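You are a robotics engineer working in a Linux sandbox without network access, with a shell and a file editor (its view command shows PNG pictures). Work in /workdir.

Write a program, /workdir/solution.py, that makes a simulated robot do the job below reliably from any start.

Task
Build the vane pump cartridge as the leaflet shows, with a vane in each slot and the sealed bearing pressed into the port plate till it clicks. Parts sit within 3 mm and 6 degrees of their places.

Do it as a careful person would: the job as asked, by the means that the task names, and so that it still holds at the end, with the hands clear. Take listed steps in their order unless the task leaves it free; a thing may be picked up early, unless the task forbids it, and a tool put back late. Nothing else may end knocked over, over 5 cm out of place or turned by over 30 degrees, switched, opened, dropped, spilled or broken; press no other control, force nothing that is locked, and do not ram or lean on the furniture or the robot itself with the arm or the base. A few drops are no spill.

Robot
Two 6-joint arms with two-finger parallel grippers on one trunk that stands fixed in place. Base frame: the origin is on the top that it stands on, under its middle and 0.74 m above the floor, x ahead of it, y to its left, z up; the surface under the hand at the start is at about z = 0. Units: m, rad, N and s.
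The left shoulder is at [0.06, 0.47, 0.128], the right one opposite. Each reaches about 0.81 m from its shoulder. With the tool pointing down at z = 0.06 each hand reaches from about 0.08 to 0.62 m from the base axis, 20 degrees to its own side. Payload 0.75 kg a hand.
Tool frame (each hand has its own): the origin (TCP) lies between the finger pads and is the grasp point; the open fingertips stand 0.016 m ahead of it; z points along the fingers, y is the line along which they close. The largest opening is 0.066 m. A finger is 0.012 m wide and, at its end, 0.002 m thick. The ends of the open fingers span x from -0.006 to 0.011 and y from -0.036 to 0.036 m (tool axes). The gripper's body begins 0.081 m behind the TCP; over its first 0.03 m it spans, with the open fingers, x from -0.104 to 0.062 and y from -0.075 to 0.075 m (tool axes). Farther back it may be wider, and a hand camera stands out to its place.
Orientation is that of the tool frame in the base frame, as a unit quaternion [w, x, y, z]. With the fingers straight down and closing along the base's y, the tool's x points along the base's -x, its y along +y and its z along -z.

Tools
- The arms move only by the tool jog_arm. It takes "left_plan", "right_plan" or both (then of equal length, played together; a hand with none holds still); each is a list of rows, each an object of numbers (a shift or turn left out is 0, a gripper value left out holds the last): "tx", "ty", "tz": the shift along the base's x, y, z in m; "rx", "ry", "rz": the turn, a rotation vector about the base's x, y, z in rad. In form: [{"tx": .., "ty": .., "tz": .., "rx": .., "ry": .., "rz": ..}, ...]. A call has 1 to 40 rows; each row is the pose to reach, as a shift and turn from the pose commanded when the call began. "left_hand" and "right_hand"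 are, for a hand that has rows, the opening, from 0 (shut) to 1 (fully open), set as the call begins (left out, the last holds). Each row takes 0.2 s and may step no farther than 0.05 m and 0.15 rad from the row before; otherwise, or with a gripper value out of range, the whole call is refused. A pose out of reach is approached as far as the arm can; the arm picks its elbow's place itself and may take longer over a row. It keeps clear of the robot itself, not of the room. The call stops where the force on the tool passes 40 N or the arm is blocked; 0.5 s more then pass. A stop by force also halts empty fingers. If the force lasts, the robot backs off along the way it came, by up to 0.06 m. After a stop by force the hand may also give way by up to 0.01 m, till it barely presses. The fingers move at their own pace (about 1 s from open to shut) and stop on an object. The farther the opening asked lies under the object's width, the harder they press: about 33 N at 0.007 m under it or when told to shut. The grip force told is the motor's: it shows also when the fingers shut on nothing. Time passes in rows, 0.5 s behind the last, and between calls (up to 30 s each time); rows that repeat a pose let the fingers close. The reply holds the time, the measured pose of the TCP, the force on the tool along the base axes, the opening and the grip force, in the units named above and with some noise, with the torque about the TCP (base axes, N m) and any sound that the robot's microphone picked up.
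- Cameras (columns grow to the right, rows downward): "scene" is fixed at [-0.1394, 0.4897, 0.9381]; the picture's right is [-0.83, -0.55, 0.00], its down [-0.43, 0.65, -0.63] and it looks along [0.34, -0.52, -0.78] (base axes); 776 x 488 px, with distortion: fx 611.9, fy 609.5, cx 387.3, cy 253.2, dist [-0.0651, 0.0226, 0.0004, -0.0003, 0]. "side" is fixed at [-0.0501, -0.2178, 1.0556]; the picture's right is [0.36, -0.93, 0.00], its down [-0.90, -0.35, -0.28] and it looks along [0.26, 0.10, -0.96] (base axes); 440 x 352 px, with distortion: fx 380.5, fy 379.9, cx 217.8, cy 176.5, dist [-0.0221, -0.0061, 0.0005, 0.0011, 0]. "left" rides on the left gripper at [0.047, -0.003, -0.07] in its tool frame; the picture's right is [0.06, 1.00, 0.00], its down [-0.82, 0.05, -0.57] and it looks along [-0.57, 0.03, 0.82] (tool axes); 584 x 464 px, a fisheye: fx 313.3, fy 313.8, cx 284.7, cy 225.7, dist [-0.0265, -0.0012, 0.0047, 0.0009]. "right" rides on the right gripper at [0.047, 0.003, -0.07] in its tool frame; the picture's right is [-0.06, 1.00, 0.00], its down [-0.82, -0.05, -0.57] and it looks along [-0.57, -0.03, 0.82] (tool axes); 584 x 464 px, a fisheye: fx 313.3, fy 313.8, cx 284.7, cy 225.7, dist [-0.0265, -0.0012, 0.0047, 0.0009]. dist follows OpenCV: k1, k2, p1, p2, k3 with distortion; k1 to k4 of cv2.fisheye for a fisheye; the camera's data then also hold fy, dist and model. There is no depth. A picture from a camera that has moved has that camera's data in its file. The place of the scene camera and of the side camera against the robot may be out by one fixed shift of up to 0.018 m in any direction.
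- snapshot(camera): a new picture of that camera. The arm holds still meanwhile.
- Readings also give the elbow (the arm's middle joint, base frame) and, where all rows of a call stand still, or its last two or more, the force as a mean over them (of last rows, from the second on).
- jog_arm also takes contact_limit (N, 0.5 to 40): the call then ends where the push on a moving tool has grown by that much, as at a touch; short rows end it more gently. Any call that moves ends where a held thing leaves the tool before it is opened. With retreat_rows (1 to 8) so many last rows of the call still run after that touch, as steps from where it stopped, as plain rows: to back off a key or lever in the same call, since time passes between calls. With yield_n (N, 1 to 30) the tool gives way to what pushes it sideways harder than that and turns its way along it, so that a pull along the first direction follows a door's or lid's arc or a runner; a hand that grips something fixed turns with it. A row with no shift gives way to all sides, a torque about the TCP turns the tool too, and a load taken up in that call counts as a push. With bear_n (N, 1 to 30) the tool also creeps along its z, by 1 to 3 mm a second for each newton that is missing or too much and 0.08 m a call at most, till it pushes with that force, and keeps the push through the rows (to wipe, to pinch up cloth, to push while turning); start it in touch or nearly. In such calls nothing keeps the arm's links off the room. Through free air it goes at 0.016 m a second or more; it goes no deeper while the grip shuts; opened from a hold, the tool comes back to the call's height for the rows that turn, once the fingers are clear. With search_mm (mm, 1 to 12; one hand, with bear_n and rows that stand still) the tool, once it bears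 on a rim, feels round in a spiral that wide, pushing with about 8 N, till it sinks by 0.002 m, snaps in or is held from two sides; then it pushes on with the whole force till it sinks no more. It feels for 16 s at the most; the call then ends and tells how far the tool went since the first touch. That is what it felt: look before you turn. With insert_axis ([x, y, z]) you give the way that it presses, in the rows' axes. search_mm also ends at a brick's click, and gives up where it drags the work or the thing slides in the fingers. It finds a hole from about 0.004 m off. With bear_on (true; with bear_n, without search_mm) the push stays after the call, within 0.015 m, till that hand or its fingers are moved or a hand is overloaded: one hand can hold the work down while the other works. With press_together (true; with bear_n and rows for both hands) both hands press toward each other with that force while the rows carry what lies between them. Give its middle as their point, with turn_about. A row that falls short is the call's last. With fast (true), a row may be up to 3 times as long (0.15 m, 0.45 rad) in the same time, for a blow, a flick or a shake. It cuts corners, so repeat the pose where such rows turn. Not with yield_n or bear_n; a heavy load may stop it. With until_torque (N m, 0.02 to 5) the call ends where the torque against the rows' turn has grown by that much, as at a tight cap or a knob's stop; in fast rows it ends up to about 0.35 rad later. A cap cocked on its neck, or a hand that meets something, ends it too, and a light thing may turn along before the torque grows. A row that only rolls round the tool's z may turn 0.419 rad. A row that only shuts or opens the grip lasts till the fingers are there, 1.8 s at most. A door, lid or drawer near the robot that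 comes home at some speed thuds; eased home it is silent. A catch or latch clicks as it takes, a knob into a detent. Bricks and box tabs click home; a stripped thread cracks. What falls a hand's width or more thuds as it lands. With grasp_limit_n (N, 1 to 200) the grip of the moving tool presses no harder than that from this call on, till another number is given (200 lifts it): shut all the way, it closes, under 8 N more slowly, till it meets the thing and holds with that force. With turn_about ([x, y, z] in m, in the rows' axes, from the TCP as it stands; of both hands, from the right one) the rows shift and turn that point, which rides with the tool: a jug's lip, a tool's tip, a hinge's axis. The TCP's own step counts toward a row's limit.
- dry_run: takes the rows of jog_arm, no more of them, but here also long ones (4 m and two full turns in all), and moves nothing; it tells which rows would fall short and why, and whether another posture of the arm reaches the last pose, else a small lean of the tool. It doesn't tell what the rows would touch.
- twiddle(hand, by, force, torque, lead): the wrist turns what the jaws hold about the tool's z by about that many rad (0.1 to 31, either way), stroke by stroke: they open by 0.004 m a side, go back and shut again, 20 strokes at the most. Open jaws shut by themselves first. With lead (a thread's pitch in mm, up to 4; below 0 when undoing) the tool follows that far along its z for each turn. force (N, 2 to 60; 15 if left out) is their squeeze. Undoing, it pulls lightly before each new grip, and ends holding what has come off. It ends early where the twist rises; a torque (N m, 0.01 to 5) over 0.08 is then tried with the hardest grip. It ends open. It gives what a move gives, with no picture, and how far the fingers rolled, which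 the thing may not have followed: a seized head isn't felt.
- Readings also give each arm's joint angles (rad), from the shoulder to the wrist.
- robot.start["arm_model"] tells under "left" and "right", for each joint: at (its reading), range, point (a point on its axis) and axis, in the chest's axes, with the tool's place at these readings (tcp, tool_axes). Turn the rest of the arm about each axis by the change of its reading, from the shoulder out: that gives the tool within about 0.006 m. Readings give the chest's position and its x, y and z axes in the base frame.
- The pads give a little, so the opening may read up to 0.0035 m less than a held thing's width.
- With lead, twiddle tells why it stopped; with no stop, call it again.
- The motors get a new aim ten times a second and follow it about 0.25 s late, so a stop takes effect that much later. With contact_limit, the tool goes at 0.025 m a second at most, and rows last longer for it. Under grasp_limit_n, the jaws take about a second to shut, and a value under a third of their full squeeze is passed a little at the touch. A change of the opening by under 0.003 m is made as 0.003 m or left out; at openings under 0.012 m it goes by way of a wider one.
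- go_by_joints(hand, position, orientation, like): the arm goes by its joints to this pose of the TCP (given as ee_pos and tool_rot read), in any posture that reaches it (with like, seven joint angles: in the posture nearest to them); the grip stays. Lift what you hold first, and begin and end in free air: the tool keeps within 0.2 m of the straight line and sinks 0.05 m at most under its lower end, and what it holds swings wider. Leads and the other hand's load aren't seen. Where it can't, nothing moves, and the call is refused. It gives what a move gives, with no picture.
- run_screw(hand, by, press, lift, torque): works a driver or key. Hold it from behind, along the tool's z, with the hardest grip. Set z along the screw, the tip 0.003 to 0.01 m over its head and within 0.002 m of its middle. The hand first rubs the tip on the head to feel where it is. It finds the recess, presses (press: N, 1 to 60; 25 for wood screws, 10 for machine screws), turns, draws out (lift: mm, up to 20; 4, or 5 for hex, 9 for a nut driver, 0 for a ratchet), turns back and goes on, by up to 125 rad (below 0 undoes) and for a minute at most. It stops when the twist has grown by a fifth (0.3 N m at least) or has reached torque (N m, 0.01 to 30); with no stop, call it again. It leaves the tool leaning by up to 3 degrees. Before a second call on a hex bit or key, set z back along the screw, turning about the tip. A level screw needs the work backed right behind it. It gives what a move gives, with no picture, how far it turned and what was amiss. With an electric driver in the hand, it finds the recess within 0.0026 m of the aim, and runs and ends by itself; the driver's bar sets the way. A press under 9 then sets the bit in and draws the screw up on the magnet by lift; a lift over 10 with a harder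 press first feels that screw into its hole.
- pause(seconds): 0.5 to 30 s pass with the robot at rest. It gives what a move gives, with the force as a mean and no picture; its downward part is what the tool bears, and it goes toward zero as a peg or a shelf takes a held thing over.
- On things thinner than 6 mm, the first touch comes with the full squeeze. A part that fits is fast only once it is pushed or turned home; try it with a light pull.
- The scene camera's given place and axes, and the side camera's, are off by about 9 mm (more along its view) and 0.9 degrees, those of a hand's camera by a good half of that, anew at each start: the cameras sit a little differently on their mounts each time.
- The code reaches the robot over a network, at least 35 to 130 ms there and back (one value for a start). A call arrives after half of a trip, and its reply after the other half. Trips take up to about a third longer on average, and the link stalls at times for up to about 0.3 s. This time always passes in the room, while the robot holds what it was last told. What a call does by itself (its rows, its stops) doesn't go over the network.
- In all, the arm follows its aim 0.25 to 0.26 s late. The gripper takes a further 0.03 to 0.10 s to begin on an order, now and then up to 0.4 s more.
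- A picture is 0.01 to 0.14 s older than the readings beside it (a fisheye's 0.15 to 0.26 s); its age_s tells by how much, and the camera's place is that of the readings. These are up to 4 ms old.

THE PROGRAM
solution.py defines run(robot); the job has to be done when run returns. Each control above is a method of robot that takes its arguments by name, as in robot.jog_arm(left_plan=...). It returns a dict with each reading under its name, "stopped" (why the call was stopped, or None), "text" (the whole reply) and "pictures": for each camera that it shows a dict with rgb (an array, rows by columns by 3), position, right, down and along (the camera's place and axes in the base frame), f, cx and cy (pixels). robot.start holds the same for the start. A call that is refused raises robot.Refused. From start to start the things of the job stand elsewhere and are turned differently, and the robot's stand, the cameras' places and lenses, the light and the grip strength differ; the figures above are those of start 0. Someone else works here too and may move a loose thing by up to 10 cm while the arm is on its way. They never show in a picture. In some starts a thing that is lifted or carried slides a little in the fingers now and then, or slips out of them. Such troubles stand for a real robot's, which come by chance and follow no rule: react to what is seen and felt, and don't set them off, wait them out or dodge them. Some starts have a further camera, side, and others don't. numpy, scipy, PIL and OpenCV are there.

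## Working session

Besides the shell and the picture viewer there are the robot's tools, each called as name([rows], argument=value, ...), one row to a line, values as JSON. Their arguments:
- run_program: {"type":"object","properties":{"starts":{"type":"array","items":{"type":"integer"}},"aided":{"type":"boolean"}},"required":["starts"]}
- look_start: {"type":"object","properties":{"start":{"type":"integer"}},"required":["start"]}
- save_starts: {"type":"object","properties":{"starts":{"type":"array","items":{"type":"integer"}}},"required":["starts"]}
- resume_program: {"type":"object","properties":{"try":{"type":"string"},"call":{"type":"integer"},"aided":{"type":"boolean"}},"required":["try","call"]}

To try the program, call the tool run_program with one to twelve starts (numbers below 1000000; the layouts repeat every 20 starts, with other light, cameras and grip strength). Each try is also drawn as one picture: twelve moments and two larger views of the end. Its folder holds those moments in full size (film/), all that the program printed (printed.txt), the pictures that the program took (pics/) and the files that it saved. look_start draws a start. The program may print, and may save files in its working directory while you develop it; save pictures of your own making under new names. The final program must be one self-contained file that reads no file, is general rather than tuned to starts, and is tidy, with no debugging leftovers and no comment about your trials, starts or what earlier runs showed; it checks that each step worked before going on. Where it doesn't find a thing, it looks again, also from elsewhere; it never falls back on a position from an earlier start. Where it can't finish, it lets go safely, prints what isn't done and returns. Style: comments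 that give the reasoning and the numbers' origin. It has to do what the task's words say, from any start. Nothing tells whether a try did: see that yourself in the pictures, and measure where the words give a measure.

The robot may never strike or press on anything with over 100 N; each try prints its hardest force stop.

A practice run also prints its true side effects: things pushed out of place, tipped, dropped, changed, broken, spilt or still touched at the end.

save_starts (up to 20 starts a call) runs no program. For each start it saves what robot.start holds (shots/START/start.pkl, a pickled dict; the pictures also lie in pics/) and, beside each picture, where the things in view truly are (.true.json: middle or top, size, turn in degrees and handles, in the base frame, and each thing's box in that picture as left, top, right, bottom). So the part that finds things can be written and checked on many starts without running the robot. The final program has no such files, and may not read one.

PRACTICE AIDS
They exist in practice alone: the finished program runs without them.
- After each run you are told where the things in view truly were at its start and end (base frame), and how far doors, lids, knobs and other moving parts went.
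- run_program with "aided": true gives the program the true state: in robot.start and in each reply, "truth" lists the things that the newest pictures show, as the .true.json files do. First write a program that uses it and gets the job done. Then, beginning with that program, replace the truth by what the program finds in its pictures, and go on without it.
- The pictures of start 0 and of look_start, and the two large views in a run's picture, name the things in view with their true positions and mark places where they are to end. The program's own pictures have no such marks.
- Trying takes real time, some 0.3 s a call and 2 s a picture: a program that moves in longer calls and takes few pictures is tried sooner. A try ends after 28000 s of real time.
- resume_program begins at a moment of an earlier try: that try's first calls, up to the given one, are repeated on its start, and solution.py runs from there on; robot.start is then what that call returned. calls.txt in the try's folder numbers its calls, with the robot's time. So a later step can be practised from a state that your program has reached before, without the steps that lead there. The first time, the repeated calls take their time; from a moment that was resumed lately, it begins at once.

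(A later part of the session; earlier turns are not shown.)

View /tmp/a.png

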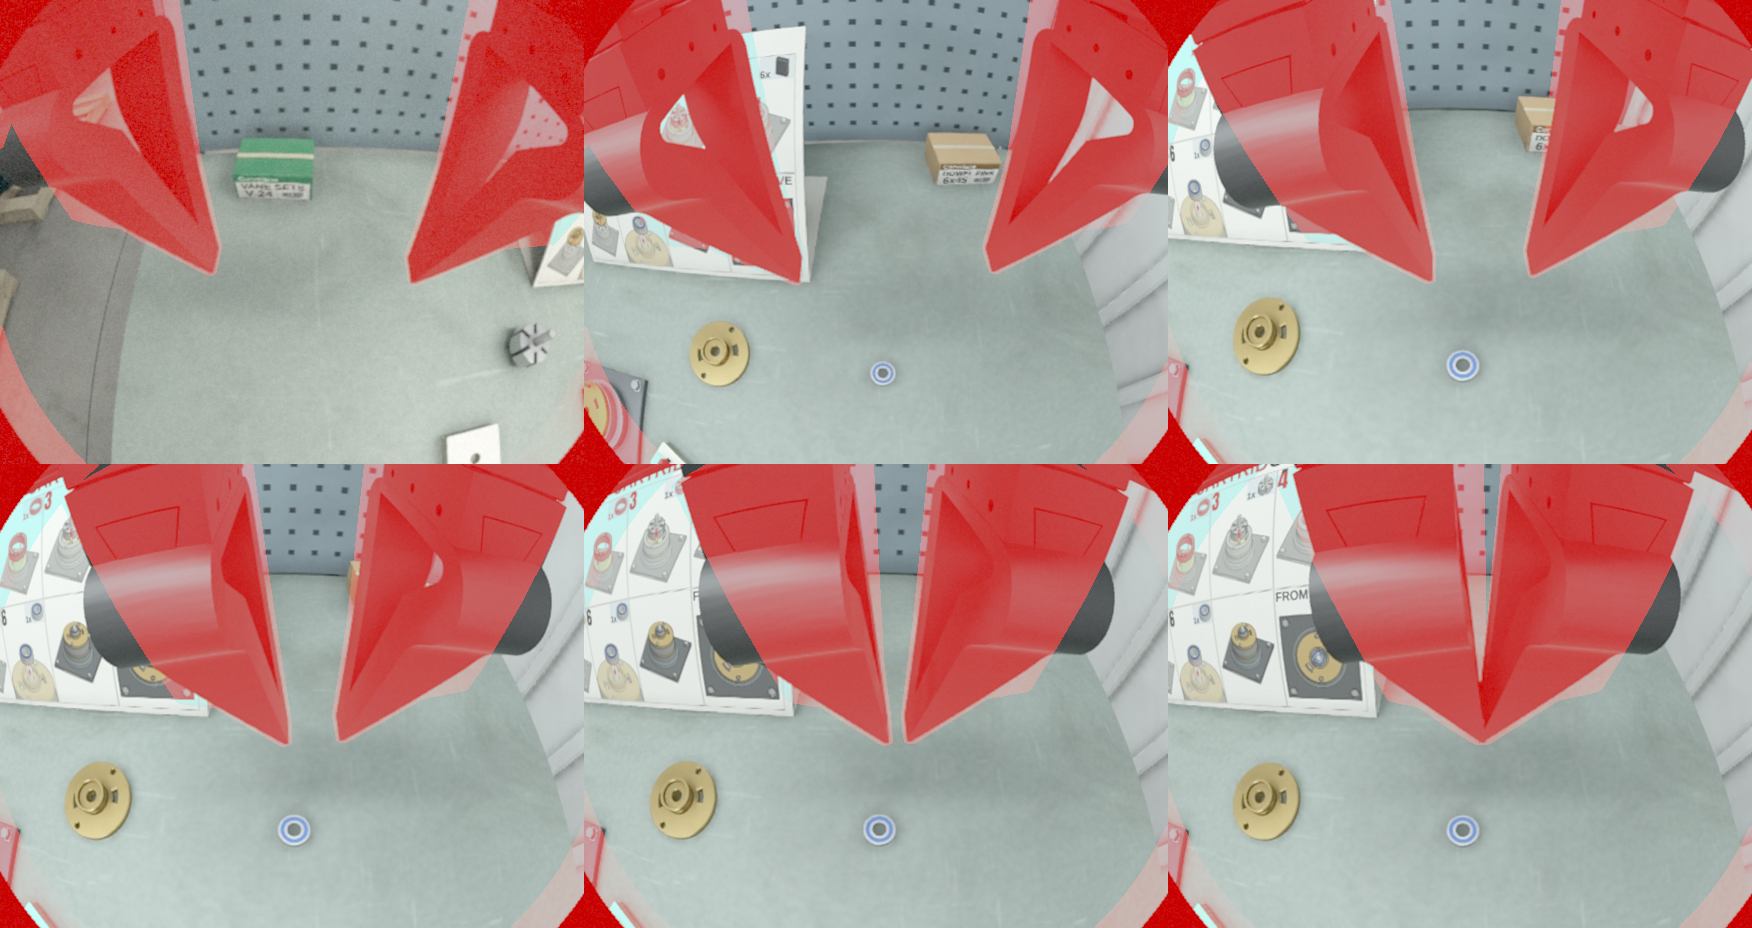

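```bash
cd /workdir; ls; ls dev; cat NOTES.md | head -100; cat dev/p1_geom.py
```

```text
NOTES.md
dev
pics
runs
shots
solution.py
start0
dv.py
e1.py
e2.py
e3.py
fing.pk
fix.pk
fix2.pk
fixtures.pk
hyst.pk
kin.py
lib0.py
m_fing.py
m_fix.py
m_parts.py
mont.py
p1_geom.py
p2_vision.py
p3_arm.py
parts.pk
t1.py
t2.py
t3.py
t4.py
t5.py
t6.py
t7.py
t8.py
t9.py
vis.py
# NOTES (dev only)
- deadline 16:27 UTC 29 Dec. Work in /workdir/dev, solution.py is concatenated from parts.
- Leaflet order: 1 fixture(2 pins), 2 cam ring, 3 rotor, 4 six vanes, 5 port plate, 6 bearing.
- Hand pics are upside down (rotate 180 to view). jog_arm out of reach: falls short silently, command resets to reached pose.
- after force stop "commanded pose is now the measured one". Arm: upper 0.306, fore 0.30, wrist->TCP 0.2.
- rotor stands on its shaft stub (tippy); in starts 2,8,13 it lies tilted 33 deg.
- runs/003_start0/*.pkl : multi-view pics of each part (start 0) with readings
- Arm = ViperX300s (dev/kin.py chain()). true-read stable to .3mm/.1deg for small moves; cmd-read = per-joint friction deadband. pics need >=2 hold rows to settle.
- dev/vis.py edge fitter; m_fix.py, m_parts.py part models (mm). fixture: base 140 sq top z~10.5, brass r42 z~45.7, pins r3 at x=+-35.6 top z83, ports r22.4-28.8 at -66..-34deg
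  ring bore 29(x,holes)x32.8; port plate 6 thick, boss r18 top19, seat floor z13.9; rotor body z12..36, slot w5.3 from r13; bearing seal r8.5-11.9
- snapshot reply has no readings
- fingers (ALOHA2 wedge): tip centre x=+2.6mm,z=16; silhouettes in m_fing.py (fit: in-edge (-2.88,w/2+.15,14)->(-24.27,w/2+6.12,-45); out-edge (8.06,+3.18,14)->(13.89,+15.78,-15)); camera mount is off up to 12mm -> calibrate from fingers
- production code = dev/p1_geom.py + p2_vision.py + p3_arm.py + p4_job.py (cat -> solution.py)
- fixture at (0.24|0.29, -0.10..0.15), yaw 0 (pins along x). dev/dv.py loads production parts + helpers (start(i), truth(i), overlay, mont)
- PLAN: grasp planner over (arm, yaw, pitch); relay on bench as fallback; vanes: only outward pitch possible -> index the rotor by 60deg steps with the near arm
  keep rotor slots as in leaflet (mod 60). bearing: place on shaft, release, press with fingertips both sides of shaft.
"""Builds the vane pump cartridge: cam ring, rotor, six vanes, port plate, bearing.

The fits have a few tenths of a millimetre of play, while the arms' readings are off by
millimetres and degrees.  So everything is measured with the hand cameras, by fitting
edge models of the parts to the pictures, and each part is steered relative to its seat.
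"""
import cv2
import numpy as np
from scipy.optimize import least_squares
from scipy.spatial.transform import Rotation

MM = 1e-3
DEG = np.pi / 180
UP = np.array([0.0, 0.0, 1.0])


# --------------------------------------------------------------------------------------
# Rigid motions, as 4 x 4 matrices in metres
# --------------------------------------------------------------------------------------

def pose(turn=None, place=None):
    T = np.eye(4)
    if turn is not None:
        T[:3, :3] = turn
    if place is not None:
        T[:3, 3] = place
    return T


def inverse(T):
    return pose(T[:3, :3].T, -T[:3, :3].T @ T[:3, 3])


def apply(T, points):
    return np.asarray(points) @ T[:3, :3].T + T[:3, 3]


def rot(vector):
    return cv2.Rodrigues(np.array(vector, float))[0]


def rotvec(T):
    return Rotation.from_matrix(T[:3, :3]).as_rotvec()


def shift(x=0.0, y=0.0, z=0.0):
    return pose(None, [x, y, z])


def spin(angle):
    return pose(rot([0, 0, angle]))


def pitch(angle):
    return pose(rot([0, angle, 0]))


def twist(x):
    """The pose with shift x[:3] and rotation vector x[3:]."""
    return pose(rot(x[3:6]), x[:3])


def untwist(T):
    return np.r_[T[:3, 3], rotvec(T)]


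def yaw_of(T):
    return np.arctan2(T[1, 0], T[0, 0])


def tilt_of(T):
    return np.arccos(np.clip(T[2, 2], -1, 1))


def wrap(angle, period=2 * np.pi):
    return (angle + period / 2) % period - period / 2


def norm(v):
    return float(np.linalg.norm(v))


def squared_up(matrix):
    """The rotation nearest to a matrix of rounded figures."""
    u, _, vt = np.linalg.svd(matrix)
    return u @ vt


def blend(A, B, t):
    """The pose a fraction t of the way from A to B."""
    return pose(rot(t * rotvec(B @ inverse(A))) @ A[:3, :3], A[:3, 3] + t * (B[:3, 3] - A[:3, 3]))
```

```bash
cd /workdir; cat dev/p2_vision.py
```

```text
# --------------------------------------------------------------------------------------
# Edge models.  Sizes are in mm, as measured from close pictures of the parts from many
# sides.  A part's frame has its origin in the middle of its underside, z up.
# --------------------------------------------------------------------------------------

def arc(radius, z, n, at=(0, 0), span=(0, 360), radius_y=None):
    """n points and their tangents along a level circle or ellipse."""
    ry = radius if radius_y is None else radius_y
    a = (span[0] + (span[1] - span[0]) * (np.arange(n) + 0.5) / n) * DEG
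    tangent = np.c_[-radius * np.sin(a), ry * np.cos(a), np.zeros(n)]
    return np.c_[at[0] + radius * np.cos(a), at[1] + ry * np.sin(a), np.full(n, z),
                 tangent / np.linalg.norm(tangent, axis=1)[:, None]]


def line(a, b, n):
    a, b = np.array(a, float), np.array(b, float)
    t = (np.arange(n)[:, None] + 0.5) / n
    return np.c_[a + t * (b - a), np.tile((b - a) / norm(b - a), (n, 1))]


def rectangle(a, b, z, na, nb, corner=0.0):
    return np.vstack([line((corner - a, s * b, z), (a - corner, s * b, z), na) for s in (1, -1)]
                     + [line((s * a, corner - b, z), (s * a, b - corner, z), nb) for s in (1, -1)])


def repeated(edges, times):
    """The edges, repeated evenly round the z axis."""
    turns = [rot([0, 0, 2 * np.pi * k / times]) for k in range(times)]
    return np.vstack([np.c_[edges[:, :3] @ R.T, edges[:, 3:] @ R.T] for R in turns])


def ports(z):
    """The two kidney-shaped oil ports that both brass plates have."""
    ends = [line((22.3 * np.cos(a), 22.3 * np.sin(a), z), (28.9 * np.cos(a), 28.9 * np.sin(a), z), 3)
            for a in (-65.8 * DEG, -34.1 * DEG)]
    return repeated(np.vstack([arc(r, z, 6, span=(-65.8, -34.1)) for r in (22.3, 28.9)] + ends), 2)


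def in_cylinder(P, radius, z0, z1, x=0.0):
    return ((P[..., 0] - x) ** 2 + P[..., 1] ** 2 < radius ** 2) & (P[..., 2] > z0) & (P[..., 2] < z1)


def in_box(P, a, b, z0, z1):
    return (abs(P[..., 0]) < a) & (abs(P[..., 1]) < b) & (P[..., 2] > z0) & (P[..., 2] < z1)


class Model:
    """What can be seen of a thing.

    top: level edges seen from anywhere above, for searching.  more: further edges.
    posts: upright cylinders (radius, z0, z1, x, points), whose outline depends on the view.
    solid: tells which points are inside; a little undersize, so that no edge hides itself.
    period: the turn about z after which the thing looks the same (0: any).
    """

    def __init__(self, top, more=(), posts=(), solid=None, period=0.0):
        self.top = np.vstack(top)
        self.edges = np.vstack([self.top, *more])
        self.posts, self.solid, self.period = posts, solid, period
        self.middle = (self.edges[:, :3].min(0) + self.edges[:, :3].max(0)) / 2 * MM

    def outline(self, eye):
        parts = [self.edges]
        for radius, z0, z1, x, n in self.posts:
            towards = np.arctan2(eye[1], eye[0] - x)
            aside = np.arccos(radius / max(np.hypot(eye[1], eye[0] - x), radius))
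            for a in (towards - aside, towards + aside):
                foot = (x + radius * np.cos(a), radius * np.sin(a))
                parts.append(line((*foot, z0), (*foot, z1), n))
        return np.vstack(parts)


DECK = 45.7          # the face of the fixture's brass plate, over the bench
PIN_X, PIN_TOP = 35.6, 83.0
RING_H = 24.0
STUB, ROTOR_FACE, SHAFT_TOP = 12.0, 36.0, 72.0
PLATE_H, BOSS_TOP, SEAT_FLOOR = 6.0, 19.0, 14.0
BEARING_H = 10.0
VANE_L, VANE_T, VANE_H = 14.0, 4.7, 24.0
SLOT_R = 20.3        # the middle of a vane that stands at the inner end of its slot
RACK_FLOOR, RACK_PITCH = 4.0, 32.0


def fixture_solid(P):
    return (in_cylinder(P, 41.6, 0, DECK - 0.3) | in_cylinder(P, 43.6, 0, 35) | in_cylinder(P, 50.1, 0, 22.4)
            | in_box(P, 69.3, 69.3, 0, 10.4) | in_cylinder(abs(P), 2.7, 0, PIN_TOP - 2, PIN_X)
            | in_cylinder(abs(P) - [58.7, 58.7, 0], 6, 0, 17))


def ring_solid(P):
    return in_cylinder(P, 41.5, 0.3, RING_H - 0.4) & ((P[..., 0] / 29.4) ** 2 + (P[..., 1] / 33.2) ** 2 > 1)


def rotor_solid(P):
    return in_cylinder(P, 26.3, STUB + 0.3, ROTOR_FACE - 0.3) | in_cylinder(P, 5.6, 0.5, SHAFT_TOP - 1)


def plate_solid(P):
    return (in_cylinder(P, 41.6, 0.3, PLATE_H - 0.3)
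            | in_cylinder(P, 17.3, 1, BOSS_TOP - 0.4) & ~in_cylinder(P, 15.4, SEAT_FLOOR - 0.4, BOSS_TOP + 1))


FIXTURE = Model(
    top=[arc(42, DECK, 110), arc(6.95, DECK, 16), ports(DECK), rectangle(69.7, 69.7, 10.8, 36, 36),
         repeated(arc(8.44, 11, 12, at=(58.75, 58.75)), 4)],
    more=[arc(50.5, 22.7, 70)], posts=[(3, DECK + 1, PIN_TOP - 3, s * PIN_X, 14) for s in (1, -1)],
    solid=fixture_solid, period=np.pi)
RING = Model(
    top=[arc(42, RING_H, 110), arc(29.05, RING_H, 90, radius_y=32.8), repeated(arc(3.55, RING_H, 14, at=(PIN_X, 0)), 2)],
    posts=[(42, 2, RING_H - 2, 0, 8)], solid=ring_solid, period=np.pi)
ROTOR = Model(
    top=[repeated(np.vstack([arc(27, ROTOR_FACE, 10, span=(8, 52)), line((12.5, -2, ROTOR_FACE), (12.5, 2, ROTOR_FACE), 2)]
                            + [line((13.5, y, ROTOR_FACE), (25.8, y, ROTOR_FACE), 7) for y in (3.05, -3.05)]), 6)],
    more=[repeated(np.vstack([arc(27, STUB + 1, 6, span=(8, 52))]
                             + [line((26.8, y, STUB + 2), (26.8, y, ROTOR_FACE - 1), 6) for y in (2.65, -2.65)]), 6)],
    posts=[(27, STUB + 2, ROTOR_FACE - 1, 0, 8), (5.9, ROTOR_FACE + 1, SHAFT_TOP - 2, 0, 18)],
    solid=rotor_solid, period=np.pi / 3)
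PLATE = Model(
    top=[arc(42, PLATE_H, 110), repeated(arc(3.35, PLATE_H, 14, at=(PIN_X - 0.3, 0)), 2), ports(PLATE_H),
         arc(18, BOSS_TOP - 0.7, 44), arc(15.2, BOSS_TOP, 30), arc(6.6, SEAT_FLOOR - 0.3, 16)],
    more=[arc(42, 0.7, 70)], solid=plate_solid, period=np.pi)
BEARING = Model(
    top=[arc(14, BEARING_H - 1, 36), arc(11.9, BEARING_H, 44), arc(8.5, BEARING_H, 36), arc(6.15, BEARING_H, 24)],
    more=[arc(14, 0.3, 30)], posts=[(14, 1, BEARING_H - 1, 0, 5)],
    solid=lambda P: in_cylinder(P, 13.6, 0.3, BEARING_H - 1.1) | in_cylinder(P, 12, 0.3, BEARING_H - 0.3))
RACK = Model(
    top=[rectangle(99.7, 19.9, 12, 80, 16)], more=[rectangle(99.7, 19.9, 0, 40, 8)],
    solid=lambda P: in_box(P, 99.3, 19.5, 0.3, 11.7), period=np.pi)


def finger_model(width):
    """The outlines of the two fingers in the tool's frame, at that opening (mm)."""
    edges = []
    for s in (1, -1):
        h = width / 2
        edges += [line((-2.88, s * (h + 0.15), 14), (-24.27, s * (h + 6.12), -45), 40),
                  line((8.06, s * (h + 3.18), 14), (13.89, s * (h + 15.78), -15), 30),
                  line((-1, s * (h - 0.12), 16), (6, s * (h - 0.12), 16), 8)]
    return Model(top=edges)


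# --------------------------------------------------------------------------------------
# Pictures, and fitting the models to them
# --------------------------------------------------------------------------------------

class View:
    """A picture with its lens and its colour gradients.

    T is the camera's pose in the base frame; free marks the pixels that no finger covers.
    """

    def __init__(self, picture):
        self.rgb = picture["rgb"]
        self.h, self.w = self.rgb.shape[:2]
        self.f = np.array([picture["f"], picture.get("fy", picture["f"])])
        self.c = np.array([picture["cx"], picture["cy"]])
        self.k = np.r_[picture.get("dist", ()), np.zeros(5)]
        self.fisheye = picture.get("model") == "fisheye"
        self.T = pose(squared_up(np.c_[picture["right"], picture["down"], picture["along"]]), picture["position"])
        self.free = np.ones((self.h, self.w), bool)
        # Steel and bench are about equally bright, so two colour differences join the brightness.
        r, g, b = np.moveaxis(self.rgb.astype(np.float32), 2, 0)
        self.channels = cv2.GaussianBlur(np.dstack([(r + g + b) / 3, 1.2 * (g - r), 0.8 * (b - (r + g) / 2)]), (0, 0), 0.8)
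        self.gx, self.gy = gradients(self.channels)
        self._field = None

    def project(self, P):
        """Pixels of points given in the camera's frame."""
        k = self.k
        if self.fisheye:
            r = np.hypot(P[..., 0], P[..., 1]) + 1e-12
            t = np.arctan2(r, P[..., 2])
            bent = t * (1 + t ** 2 * (k[0] + t ** 2 * (k[1] + t ** 2 * (k[2] + t ** 2 * k[3]))))
            return P[..., :2] * (bent / r)[..., None] * self.f + self.c
        xy = P[..., :2] / np.maximum(P[..., 2:], 1e-3)
        r2 = np.minimum((xy ** 2).sum(-1, keepdims=True), 2.0)
        return xy * (1 + r2 * (k[0] + r2 * k[1])) * self.f + self.c

    def ray(self, uv):
        """The direction of a pixel; the lens's few per cent of distortion do not matter here."""
        xy = (np.asarray(uv) - self.c) / self.f
        d = norm(xy) + 1e-12
        t = d if self.fisheye else np.arctan(d)
        return np.r_[xy / d * np.sin(t), np.cos(t)]

    def sees(self, uv):
        i = np.round(uv).astype(int)
        inside = (i[..., 0] > 4) & (i[..., 0] < self.w - 5) & (i[..., 1] > 4) & (i[..., 1] < self.h - 5)
        return inside & self.free[i[..., 1].clip(0, self.h - 1), i[..., 0].clip(0, self.w - 1)]

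    def colours(self, T, points):
        """The colours at those of a thing's points (mm) that are in view."""
        uv = self.project(apply(inverse(self.T) @ T, np.asarray(points)[:, :3] * MM))
        i = np.round(uv[self.sees(uv)]).astype(int)
        return self.rgb[i[:, 1], i[:, 0]].astype(float)

    def field(self):
        if self._field is None:
            self._field = cv2.GaussianBlur(edge_field(self.gx, self.gy, self.free), (0, 0), 1.5)
        return self._field

    def nearest_edges(self, uv, normal, reach):
        """Along each normal, the best edge within reach (px): its offset and a weight up to 1."""
        steps = np.arange(-reach - 1, reach + 1.01, 0.5)
        at = (uv[:, None] + steps[None, :, None] * normal[:, None]).astype(np.float32)
        gx, gy = (cv2.remap(g, at[..., 0], at[..., 1], cv2.INTER_CUBIC) for g in (self.gx, self.gy))
        nx, ny = normal[:, 0, None, None], normal[:, 1, None, None]
        across = np.linalg.norm(gx * nx + gy * ny, axis=2)
        strength = np.maximum(across - np.linalg.norm(gy * nx - gx * ny, axis=2), 0)
        strength[:, 1:-1] *= (across[:, 1:-1] >= across[:, :-2]) & (across[:, 1:-1] > across[:, 2:])
        strength[:, [0, -1]] = 0
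        # Grain gives gradients of 1 to 2 grey levels a pixel, a part's edge 4 and more.
        j = (strength / (strength + 4) * np.exp(-(steps / reach) ** 2)).argmax(1).clip(1, len(steps) - 2)
        i = np.arange(len(uv))
        before, peak, after = across[i, j - 1], across[i, j], across[i, j + 1]
        between = np.clip(0.5 * (before - after) / np.minimum(before - 2 * peak + after, -1e-6), -1, 1)
        return steps[j] + 0.5 * between, strength[i, j] ** 2 / (strength[i, j] ** 2 + 9)


def gradients(image):
    return cv2.Scharr(image, cv2.CV_32F, 1, 0) / 32, cv2.Scharr(image, cv2.CV_32F, 0, 1) / 32


def edge_field(gx, gy, valid):
    """Cosine and sine of twice the edge's direction, fading out for faint edges."""
    xx, yy, xy = (gx * gx).sum(2), (gy * gy).sum(2), (gx * gy).sum(2)
    return np.dstack([xx - yy, 2 * xy]) * (valid / (xx + yy + 12)).astype(np.float32)[..., None]


def visible_edges(view, model, T, others=()):
    """The model's edge points (m) that the view shows, with their pixels and normals there.

    others: (model, pose) of further things that may stand in the way.
    """
    seen = inverse(view.T) @ T
    eye = inverse(seen)[:3, 3] / MM
    edges = model.outline(eye)
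    uv = view.project(apply(seen, edges[:, :3] * MM))
    keep = view.sees(uv)
    edges, uv = edges[keep], uv[keep]
    sight = eye - edges[:, :3]
    sight /= np.linalg.norm(sight, axis=1)[:, None]
    trail = edges[:, None, :3] + sight[:, None] * np.arange(1.5, 90, 2.0)[None, :, None]
    keep = np.ones(len(edges), bool)
    for other, where in [(model, T), *others]:
        if other.solid:
            keep &= ~other.solid(apply(inverse(where) @ T, trail * MM) / MM).any(1)
    edges, uv = edges[keep], uv[keep]
    along = view.project(apply(seen, (edges[:, :3] + 0.1 * edges[:, 3:]) * MM)) - uv
    along /= np.linalg.norm(along, axis=1)[:, None] + 1e-12
    return edges[:, :3] * MM, uv, np.c_[along[:, 1], -along[:, 0]]


class Fit:
    """A measured pose T.  score: the share of the visible edge points that lie on an edge
    of the picture; count: their number; information: the inverse covariance of the pose."""

    def __init__(self, T, score=0.0, count=0, information=None):
        self.T, self.score, self.count, self.information = T, score, count, information


def fit(view, model, T, spread, others=(), reach=6, prior=None):
    """Moves the model from T till its edges lie on the picture's.

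    spread: how far (3 shifts in mm, 3 turns in degrees; the model's axes) it may lie from
    prior, or else from T.  The search narrows from reach pixels to 1.5.
    """
    prior = T if prior is None else prior
    pull = np.diag(1 / (np.asarray(spread) * np.repeat([MM, DEG], 3)) ** 2)
    to_camera = inverse(view.T)
    for r in [r for r in (14, 10, 8, 6, 4, 3, 2) if r <= reach] + [1.5, 1.5]:
        P, uv, normal = visible_edges(view, model, T, others)
        if len(P) < 12:
            return Fit(T)
        offset, weight = view.nearest_edges(uv, normal, r)
        target = (uv * normal).sum(1) + offset
        for _ in range(3):
            nudged = np.array([apply(to_camera @ T @ N, P) for N in NUDGES])
            errors = (view.project(nudged) * normal).sum(2) - target
            error, slope = errors[0], (errors[1:] - errors[0]).T / 1e-5
            w = weight / (1 + (error / (0.35 * r)) ** 2)
            # Neighbouring points err alike, so each counts as good to a pixel only, or worse
            # while the search is still wide.
            information = slope.T @ (slope * w[:, None]) / (r / 1.5)
            drift = untwist(inverse(prior) @ T)
            T = T @ twist(-np.linalg.solve(information + pull, slope.T @ (w * error) / (r / 1.5) + pull @ drift))
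    return Fit(T, float((weight * (abs(error) < 1.2)).mean()), len(P), information)


NUDGES = [np.eye(4)] + [twist(1e-5 * e) for e in np.eye(6)]


def slide(view, model, T, reach, others=()):
    """Slides the model's outline over the picture by up to reach pixels, to where it fits best."""
    _, uv, normal = visible_edges(view, model, T, others)
    if len(uv) < 12:
        return Fit(T)
    low = np.floor(uv.min(0)).astype(int)
    cell = np.round(uv).astype(int) - low
    stencil = np.zeros((cell[:, 1].max() + 1, cell[:, 0].max() + 1, 2), np.float32)
    np.add.at(stencil, (cell[:, 1], cell[:, 0]), np.c_[normal[:, 0] ** 2 - normal[:, 1] ** 2, 2 * normal.prod(1)])
    field = cv2.copyMakeBorder(view.field(), reach, reach, reach, reach, cv2.BORDER_CONSTANT)
    window = field[low[1]:low[1] + stencil.shape[0] + 2 * reach, low[0]:low[0] + stencil.shape[1] + 2 * reach]
    _, best, _, at = cv2.minMaxLoc(cv2.matchTemplate(window, stencil, cv2.TM_CCORR))
    middle = uv.mean(0)
    swing = pose(rot(np.cross(view.ray(middle), view.ray(middle + at - reach))))
    moved = apply(view.T @ swing @ inverse(view.T) @ T, model.middle) - apply(T, model.middle)
    return Fit(pose(None, moved) @ T, best / len(uv), len(uv))


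def fit_best(view, model, guesses, spread, reach, others=(), keep=3):
    """Slides each guess into place, fits the most promising ones and returns the best fit."""
    slid = sorted(((slide(view, model, T, reach, others), T) for T in guesses), key=lambda s: -s[0].score)
    fits = [fit(view, model, s.T, spread, others, prior=T) for s, T in slid[:keep]]
    return max(fits, key=lambda f: f.score)


def turned(T, period, step):
    """T at turns about its z, step degrees apart, over one period."""
    return [T @ spin(a) for a in np.arange(0, max(period, 1e-6) - 1e-9, step * DEG)]


class Plan:
    """A picture redrawn as a plan of the bench at any height, to search for things on."""
    CELL = 1.5 * MM

    def __init__(self, view, low=(-0.1, -0.56), high=(0.62, 0.6)):
        self.view, self.low = view, np.array(low)
        self.x, self.y = np.meshgrid(*(np.arange(a, b, self.CELL, dtype=np.float32) for a, b in zip(low, high)))
        self.levels = {}

    def level(self, z):
        if z not in self.levels:
            view = self.view
            P = apply(inverse(view.T), np.dstack([self.x, self.y, np.full_like(self.x, z * MM)]))
            uv = view.project(P).astype(np.float32)
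            valid = cv2.erode((view.sees(uv) & (P[..., 2] > 0)).astype(np.uint8), np.ones((3, 3), np.uint8))
            image = cv2.GaussianBlur(cv2.remap(view.channels, uv[..., 0], uv[..., 1], cv2.INTER_LINEAR), (0, 0), 0.6)
            self.levels[z] = cv2.GaussianBlur(edge_field(*gradients(image), valid), (0, 0), 0.9)
        return self.levels[z]

    def search(self, model, count, step=None):
        """The count likeliest poses of the model standing upright on the bench.

        With a step (degrees) each turn is tried by itself; else only what all turns share.
        """
        half = int(np.hypot(*abs(model.top[:, :2]).max(0)) * MM / self.CELL) + 2
        heights = np.round(model.top[:, 2] / 4) * 4
        best = np.full(self.x.shape, -1.0, np.float32)
        best_yaw = np.zeros_like(best)
        for yaw in np.arange(0, model.period, step * DEG) if step else [0.0]:
            score = np.zeros_like(best)
            for height in np.unique(heights):
                edges = model.top[heights == height]
                edges = np.c_[edges[:, :3] @ rot(yaw * UP).T, edges[:, 3:] @ rot(yaw * UP).T] if step else repeated(edges, 17)
                cell = np.round(edges[:, :2] * MM / self.CELL).astype(int) + half
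                stencil = np.zeros((2 * half + 1, 2 * half + 1, 2), np.float32)
                np.add.at(stencil, (cell[:, 1], cell[:, 0]),
                          np.c_[edges[:, 4] ** 2 - edges[:, 3] ** 2, -2 * edges[:, 3] * edges[:, 4]])
                field = cv2.copyMakeBorder(self.level(round(edges[:, 2].mean())), *[half] * 4, cv2.BORDER_CONSTANT)
                score += cv2.matchTemplate(field, stencil, cv2.TM_CCORR)
            best_yaw[score > best] = yaw
            best = np.maximum(best, score)
        found = []
        for _ in range(count):
            i, j = np.unravel_index(best.argmax(), best.shape)
            found.append(shift(self.x[i, j], self.y[i, j]) @ spin(best_yaw[i, j]))
            cv2.circle(best, (int(j), int(i)), 16, -1.0, -1)
        return found
```

```bash
cd /workdir; cat dev/p3_arm.py; cat dev/dv.py; cat dev/mont.py
```

```text
# --------------------------------------------------------------------------------------
# The arms
# --------------------------------------------------------------------------------------

# Link sizes and joint ranges as robot.start["arm_model"] gives them.
UPPER_ARM, ELBOW_OFFSET, FOREARM, HAND = 0.3, 0.05955, 0.3, 0.1998
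FULL_REACH = np.hypot(UPPER_ARM, ELBOW_OFFSET) + FOREARM
JOINT_LOW = np.array([-3.054, -1.815, 0.035, -3.054, -1.833, -3.054])
JOINT_HIGH = np.array([3.054, 1.222, 3.107, 3.054, 2.199, 3.054])
MAX_OPENING = 66.0
TIP = np.array([2.6, 0, 16]) * MM                 # the middle of the fingers' ends, in the tool's frame
DOWN = pose(np.diag([-1.0, 1.0, -1.0]))           # fingers down, the camera looking along +x


def turn_y(a):
    c, s = np.cos(a), np.sin(a)
    return np.array([[c, 0, s], [0, 1, 0], [-s, 0, c]])


def turn_z(a):
    c, s = np.cos(a), np.sin(a)
    return np.array([[c, -s, 0], [s, c, 0], [0, 0, 1]])


class Arm:
    """One arm with its gripper and camera.  Poses are true ones, as far as calibrated."""

    def __init__(self, robot, side):
        self.robot, self.side = robot, side
        self.sense = 1 if side == "right" else -1          # the left arm's upright axes are mirrored
        self.shoulder = np.array([0.06, -0.47 * self.sense, 0.128])
        self.reply = robot.start
        self.aim = self.read_pose()                        # the pose last commanded
        self.errors = np.zeros(16)                         # see joint_errors and camera_at
        self.mount = inverse(self.aim) @ View(robot.start["pictures"][side]).T
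        # A joint rests short of its command by its friction band, and off it by a sag that
        # changes with posture and load.  Both are tracked by a Kalman filter a joint (rad).
        self.sag_band = np.c_[np.zeros(6), [5, 8, 6, 2, 2.5, 3]] * 1e-3
        self.doubt = np.array([np.diag([8e-3, 2e-3]) ** 2] * 6)
        self.heading = np.zeros(6)
        self.sounds = []

    # ---- kinematics

    def links(self, q):
        """Joint places, joint axes and the tool's pose at joint angles q."""
        base = turn_z(self.sense * q[0])
        fore = base @ turn_y(q[1] + q[2])
        rolled = fore @ turn_z(self.sense * q[3])
        hand = rolled @ turn_y(q[4])
        elbow = self.shoulder + base @ turn_y(q[1]) @ [ELBOW_OFFSET, 0, UPPER_ARM]
        wrist = elbow + FOREARM * fore[:, 2]
        axes = [self.sense * UP, base[:, 1], base[:, 1], self.sense * fore[:, 2], rolled[:, 1], self.sense * hand[:, 2]]
        return (np.array([self.shoulder, self.shoulder, elbow, wrist, wrist, wrist]), np.array(axes),
                pose(hand @ turn_z(self.sense * q[5]), wrist + HAND * hand[:, 2]))

    def forward(self, q):
        return self.links(q)[2]

    def stretch(self, T):
        return norm(T[:3, 3] - HAND * T[:3, 2] - self.shoulder)

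    def backward(self, T):
        """The joint angles for a tool pose, elbow up; out of reach, those that come nearest."""
        wrist = T[:3, 3] - HAND * T[:3, 2] - self.shoulder
        upper, d = FULL_REACH - FOREARM, min(norm(wrist), FULL_REACH - 1e-5)
        bend = np.arccos((d * d - upper ** 2 - FOREARM ** 2) / (2 * upper * FOREARM))
        kink = np.arctan2(ELBOW_OFFSET, UPPER_ARM)
        lift = (np.arctan2(np.hypot(*wrist[:2]), wrist[2]) - kink
                - np.arctan2(FOREARM * np.sin(bend), upper + FOREARM * np.cos(bend)))
        swing = np.arctan2(wrist[1], wrist[0])
        R = (turn_z(swing) @ turn_y(lift + bend + kink)).T @ T[:3, :3]
        return np.array([self.sense * swing, lift, bend + kink, self.sense * np.arctan2(R[1, 2], R[0, 2]),
                         np.arccos(np.clip(R[2, 2], -1, 1)), self.sense * np.arctan2(R[2, 1], -R[2, 0])])

    def joint_errors(self, q, errors):
        """True minus read joint angles: an offset each, and four joints' give under the arm's
        weight (guessed at 0.8 kg a link; the fitted factors make up for the guess)."""
        places, axes, tool = self.links(q)
        middles = [(places[1] + places[2]) / 2, (places[2] + places[3]) / 2, (places[3] + tool[:3, 3]) / 2]
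        give = np.zeros(6)
        for j, first in ((1, 0), (2, 1), (3, 2), (4, 2)):
            lever = sum(middles[first:]) - (3 - first) * places[j]
            give[j] = errors[5 + j] * 0.8 * 9.81 * (lever[0] * axes[j, 1] - lever[1] * axes[j, 0])
        return errors[:6] + give

    def tool_at(self, q):
        return self.forward(q + self.joint_errors(q, self.errors))

    def camera_at(self, q, errors):
        return self.forward(q + self.joint_errors(q, errors)) @ self.mount @ twist(errors[10:])

    def joints_for(self, T):
        """The readings at which the tool is truly at T."""
        q = self.backward(T)
        return q - self.joint_errors(q - self.joint_errors(q, self.errors), self.errors)

    def reaches(self, T, spare=0.012):
        """Whether T is in reach, with room for corrections and away from a straight wrist."""
        if self.stretch(T) > FULL_REACH - spare:
            return False
        q = self.joints_for(T)
        return bool(np.all(q > JOINT_LOW + 0.1) and np.all(q < JOINT_HIGH - 0.1) and q[4] > 0.35 and q[2] > 0.4)

    # ---- readings

    def read_pose(self):
        w, x, y, z = self.reply[self.side + "_tool_rot"]
        return pose(Rotation.from_quat([x, y, z, w]).as_matrix(), self.reply[self.side + "_ee_pos"])

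    @property
    def q(self):
        return self.backward(self.read_pose())

    @property
    def tool(self):
        return self.tool_at(self.q)

    @property
    def opening(self):
        return self.reply[self.side + "_grip_width"] / MM

    # ---- moving

    def call(self, aims, **options):
        """One jog_arm through the given commanded poses."""
        rows = [dict(zip(("tx", "ty", "tz", "rx", "ry", "rz"),
                         map(float, np.r_[T[:3, 3] - self.aim[:3, 3], rotvec(T @ inverse(self.aim))]))) for T in aims]
        self.reply = self.robot.jog_arm(**{self.side + "_plan": rows}, **options)
        self.aim = aims[-1]
        # After a stop the command is the measured pose; out of reach it is cut short unannounced.
        cut_short = norm(self.read_pose()[:3, 3] - self.aim[:3, 3]) > 0.04
        if self.reply["stopped"] or cut_short:
            self.aim = self.read_pose()
            self.doubt[:, 0, 0] += 8e-3 ** 2
            return False
        return True

    def follow(self, path, learn=True, hold=1, **options):
        """Goes through the joint readings in path, one a row, each joint's command leading
        by its friction band the way that it moves."""
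        start = before = self.q
        aims, run = [], np.zeros(6)
        for q in path:
            step = q - before
            moving = abs(step) > 1.5e-4
            run = np.where(moving & (np.sign(step) != np.sign(run)), 0, run) + step * moving
            before = np.where(moving, q, before)
            self.heading = np.sign(run) * (abs(run) > 4e-4)
            aims.append(self.forward(q + self.sag_band[:, 0] + self.sag_band[:, 1] * self.heading))
        aims = self.within_row_limits(aims) + aims[-1:] * hold
        # A row's turn is counted from the call's start and has to stay under half a turn.
        while aims:
            turns = np.cumsum([norm(rotvec(b @ inverse(a))) for a, b in zip([self.aim] + aims, aims)])
            n = min(40, int((turns < 2.9).sum()))
            if not self.call(aims[:n], **options):
                return False
            aims = aims[n:]
        if learn:
            self.learn_friction(path[-1] - start, run)
        return True

    def within_row_limits(self, aims):
        rows = [self.aim]
        for T in aims:
            a = rows[-1]
            n = int(max(norm(T[:3, 3] - a[:3, 3]) / 0.048, norm(rotvec(T @ inverse(a))) / 0.145)) + 1
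            rows += [blend(a, T, (k + 1) / n) for k in range(n)]
        return rows[1:]

    def learn_friction(self, travel, run):
        lead = wrap(self.backward(self.aim) - self.q)
        for j in range(6):
            self.doubt[j] += np.diag([0.5e-3 + 0.01 * norm(travel[:5]), 0.2e-3]) ** 2
            if self.heading[j]:
                h = np.array([1, self.heading[j]])
                gain = self.doubt[j] @ h / (h @ self.doubt[j] @ h + 0.6e-3 ** 2)
                self.sag_band[j] += gain * (lead[j] - h @ self.sag_band[j])
                self.doubt[j] -= np.outer(gain, h @ self.doubt[j])
        self.sag_band[:, 1] = self.sag_band[:, 1].clip(0.5e-3, 20e-3)

    def line_to(self, a, b, step):
        """Joint readings along a straight line, starting and ending gently.  The last joint
        turns evenly from a's reading to b's, so that it never runs into its stop."""
        qa, qb = self.joints_for(a), self.joints_for(b)
        lean = np.cross(a[:3, 2], b[:3, 2])
        lean *= np.arctan2(norm(lean), a[:3, 2] @ b[:3, 2]) / (norm(lean) + 1e-12)
        n = int(1.5 * max(norm(b[:3, 3] - a[:3, 3]) / step, abs(qb - qa).max() / min(0.16, 6 * step))) + 1
        path = []
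        for t in np.arange(1, n + 1) / n:
            t = t * t * (3 - 2 * t)
            q = self.joints_for(pose(rot(t * lean) @ a[:3, :3], a[:3, 3] + t * (b[:3, 3] - a[:3, 3])))
            path.append(np.r_[q[:5], qa[5] + t * (qb[5] - qa[5])])
        return path

    def move(self, *goals, step=0.035, **options):
        """Goes through the goals in straight lines, at up to step metres a row."""
        poses = [self.tool, *goals]
        return self.follow([q for a, b in zip(poses, poses[1:]) for q in self.line_to(a, b, step)], **options)

    def miss(self, goal, point=TIP):
        """How far a point of the hand is from its goal (m), and the hand's turn from it (rad)."""
        tool = self.tool
        return apply(tool, point) - apply(goal, point), norm(rotvec(inverse(goal) @ tool))

    def settle(self, goal, point=TIP, within=0.4 * MM, tries=6):
        """Creeps up on the goal till the point is that near to it (in height: twice that)."""
        for _ in range(tries):
            off, turn = self.miss(goal, point)
            if norm(off * [1, 1, 0.5]) < within and turn < 0.6 * DEG:
                return True
            self.move(goal, step=0.012)
        return False

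    def grip(self, opening, rows=5, **options):
        """Sets the opening (mm), the arm holding still."""
        self.call([self.aim] * rows, **{self.side + "_hand": float(np.clip(opening / MAX_OPENING, 0, 1))}, **options)

    # ---- looking

    def look(self):
        """A picture from the hand's camera, with the fingers masked."""
        view = View(self.robot.snapshot(camera=self.side)["pictures"][self.side])
        view.q, view.opening = self.q, self.opening
        view.T = self.camera_at(view.q, self.errors)
        view.tool = view.T @ inverse(self.mount)
        view.free = self.unhidden(view)
        return view

    def unhidden(self, view):
        """False on the fingers, and outside the lens's circle."""
        hidden = np.zeros((view.h, view.w), np.uint8)
        for s in (1, -1):
            corners = (np.array(FINGER) + [0, view.opening / 2, 0]) * [1, s, 1] * MM
            for hull in (corners[:8], corners[4:]):
                between = np.concatenate([hull[:, None] * t + hull[None] * (1 - t) for t in (0.2, 0.5, 1)]).reshape(-1, 3)
                uv = view.project(apply(inverse(self.mount), between))
                cv2.fillConvexPoly(hidden, cv2.convexHull(np.round(uv).astype(np.int32)), 1)
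        v, u = np.ogrid[:view.h, :view.w]
        hidden[np.hypot(u - view.c[0], v - view.c[1]) > 312] = 1
        return cv2.dilate(hidden, cv2.getStructuringElement(cv2.MORPH_ELLIPSE, (7, 7))) == 0

    def find_mount(self):
        """Measures where the camera sits from the open fingers' outlines.  The given place is
        off by up to about 12 mm, the given direction by half a degree."""
        view = View(self.robot.snapshot(camera=self.side)["pictures"][self.side])
        view.T = self.mount
        fingers = finger_model(self.opening)
        guesses = [pose(None, d * MM * self.mount[:3, 2]) for d in range(-16, 17, 4)]
        found = fit_best(view, fingers, guesses, (6, 6, 6, 0.3, 0.3, 0.3), 45)
        if found.score > 0.6:
            self.mount = inverse(found.T) @ self.mount
        return found.score > 0.6


# A finger's corners (mm; x, y from its inner face at the tip, z): at the tip, at the foot of
# the knuckle, and at its root.
FINGER = [(-2.4, 0, 16), (7.7, 0, 16), (7.7, 2.2, 16), (-2.4, 2.2, 16),
          (-14, 3, -17), (14.3, 3, -17), (14.3, 16.7, -17), (-14, 16.7, -17),
          (22, 3, -30), (22, 20, -30), (-34, 8, -70), (15, 4, -70), (15, 30, -70), (-34, 30, -70)]

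import pickle, json, glob, time, os
for _f in ('p1_geom','p2_vision','p3_arm','p4_job'):
    _p=f'/workdir/dev/{_f}.py'
    if os.path.exists(_p): exec(compile(open(_p).read(),_p,'exec'))
from mont import mont
np.set_printoptions(suppress=True,precision=2,linewidth=170)
def start(i): return pickle.load(open(f'/workdir/shots/{i}/start.pkl','rb'))
def truth(i):
    th={}
    for f in glob.glob(f'/workdir/shots/{i}/pics/*.true.json'):
        for t in json.load(open(f))['things']: th[(t['name'],tuple(t['centre']))]=t
    return list(th.values())
def overlay(v,items,sc=2,half=None,others=()):
    im=cv2.resize(v.rgb[...,::-1],None,fx=sc,fy=sc,interpolation=cv2.INTER_CUBIC); U=[]
    for k,(m,T) in enumerate(items):
        P,uv,n=visible_edges(v,m,T,[o for o in list(items)+list(others) if o[1] is not T]); U.append(uv)
        for p in uv: cv2.circle(im,tuple(np.round((p+.5)*sc-.5).astype(int)),1,[(0,0,255),(255,0,255),(0,255,255),(255,255,0)][k%4],-1)
    if half:
        uv=U[0] if len(U[0]) else np.array([[292,232]]); c=np.round((uv.min(0)+uv.max(0))/2*sc).astype(int); H=half*sc
        im=cv2.copyMakeBorder(im,H,H,H,H,cv2.BORDER_CONSTANT)[c[1]:c[1]+2*H,c[0]:c[0]+2*H]
    return im
import sys, cv2, numpy as np
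def mont(files,out='/tmp/a.png',cols=3,rot=True,crop=None,scale=1):
    ims=[]
    for f in files:
        im=cv2.imread(f) if isinstance(f,str) else f
        if rot: im=cv2.rotate(im,cv2.ROTATE_180)
        if crop: im=im[crop[1]:crop[3],crop[0]:crop[2]]
        if scale!=1: im=cv2.resize(im,None,fx=scale,fy=scale,interpolation=cv2.INTER_CUBIC)
        im=im.copy()
        if isinstance(f,str): cv2.putText(im,f.split('/')[-1][:-4],(5,18),0,0.6,(0,255,255),1)
        ims.append(im)
    while len(ims)%cols: ims.append(np.zeros_like(ims[0]))
    cv2.imwrite(out,np.vstack([np.hstack(ims[i:i+cols]) for i in range(0,len(ims),cols)]))
if __name__=='__main__':
    mont(sys.argv[1:])
```

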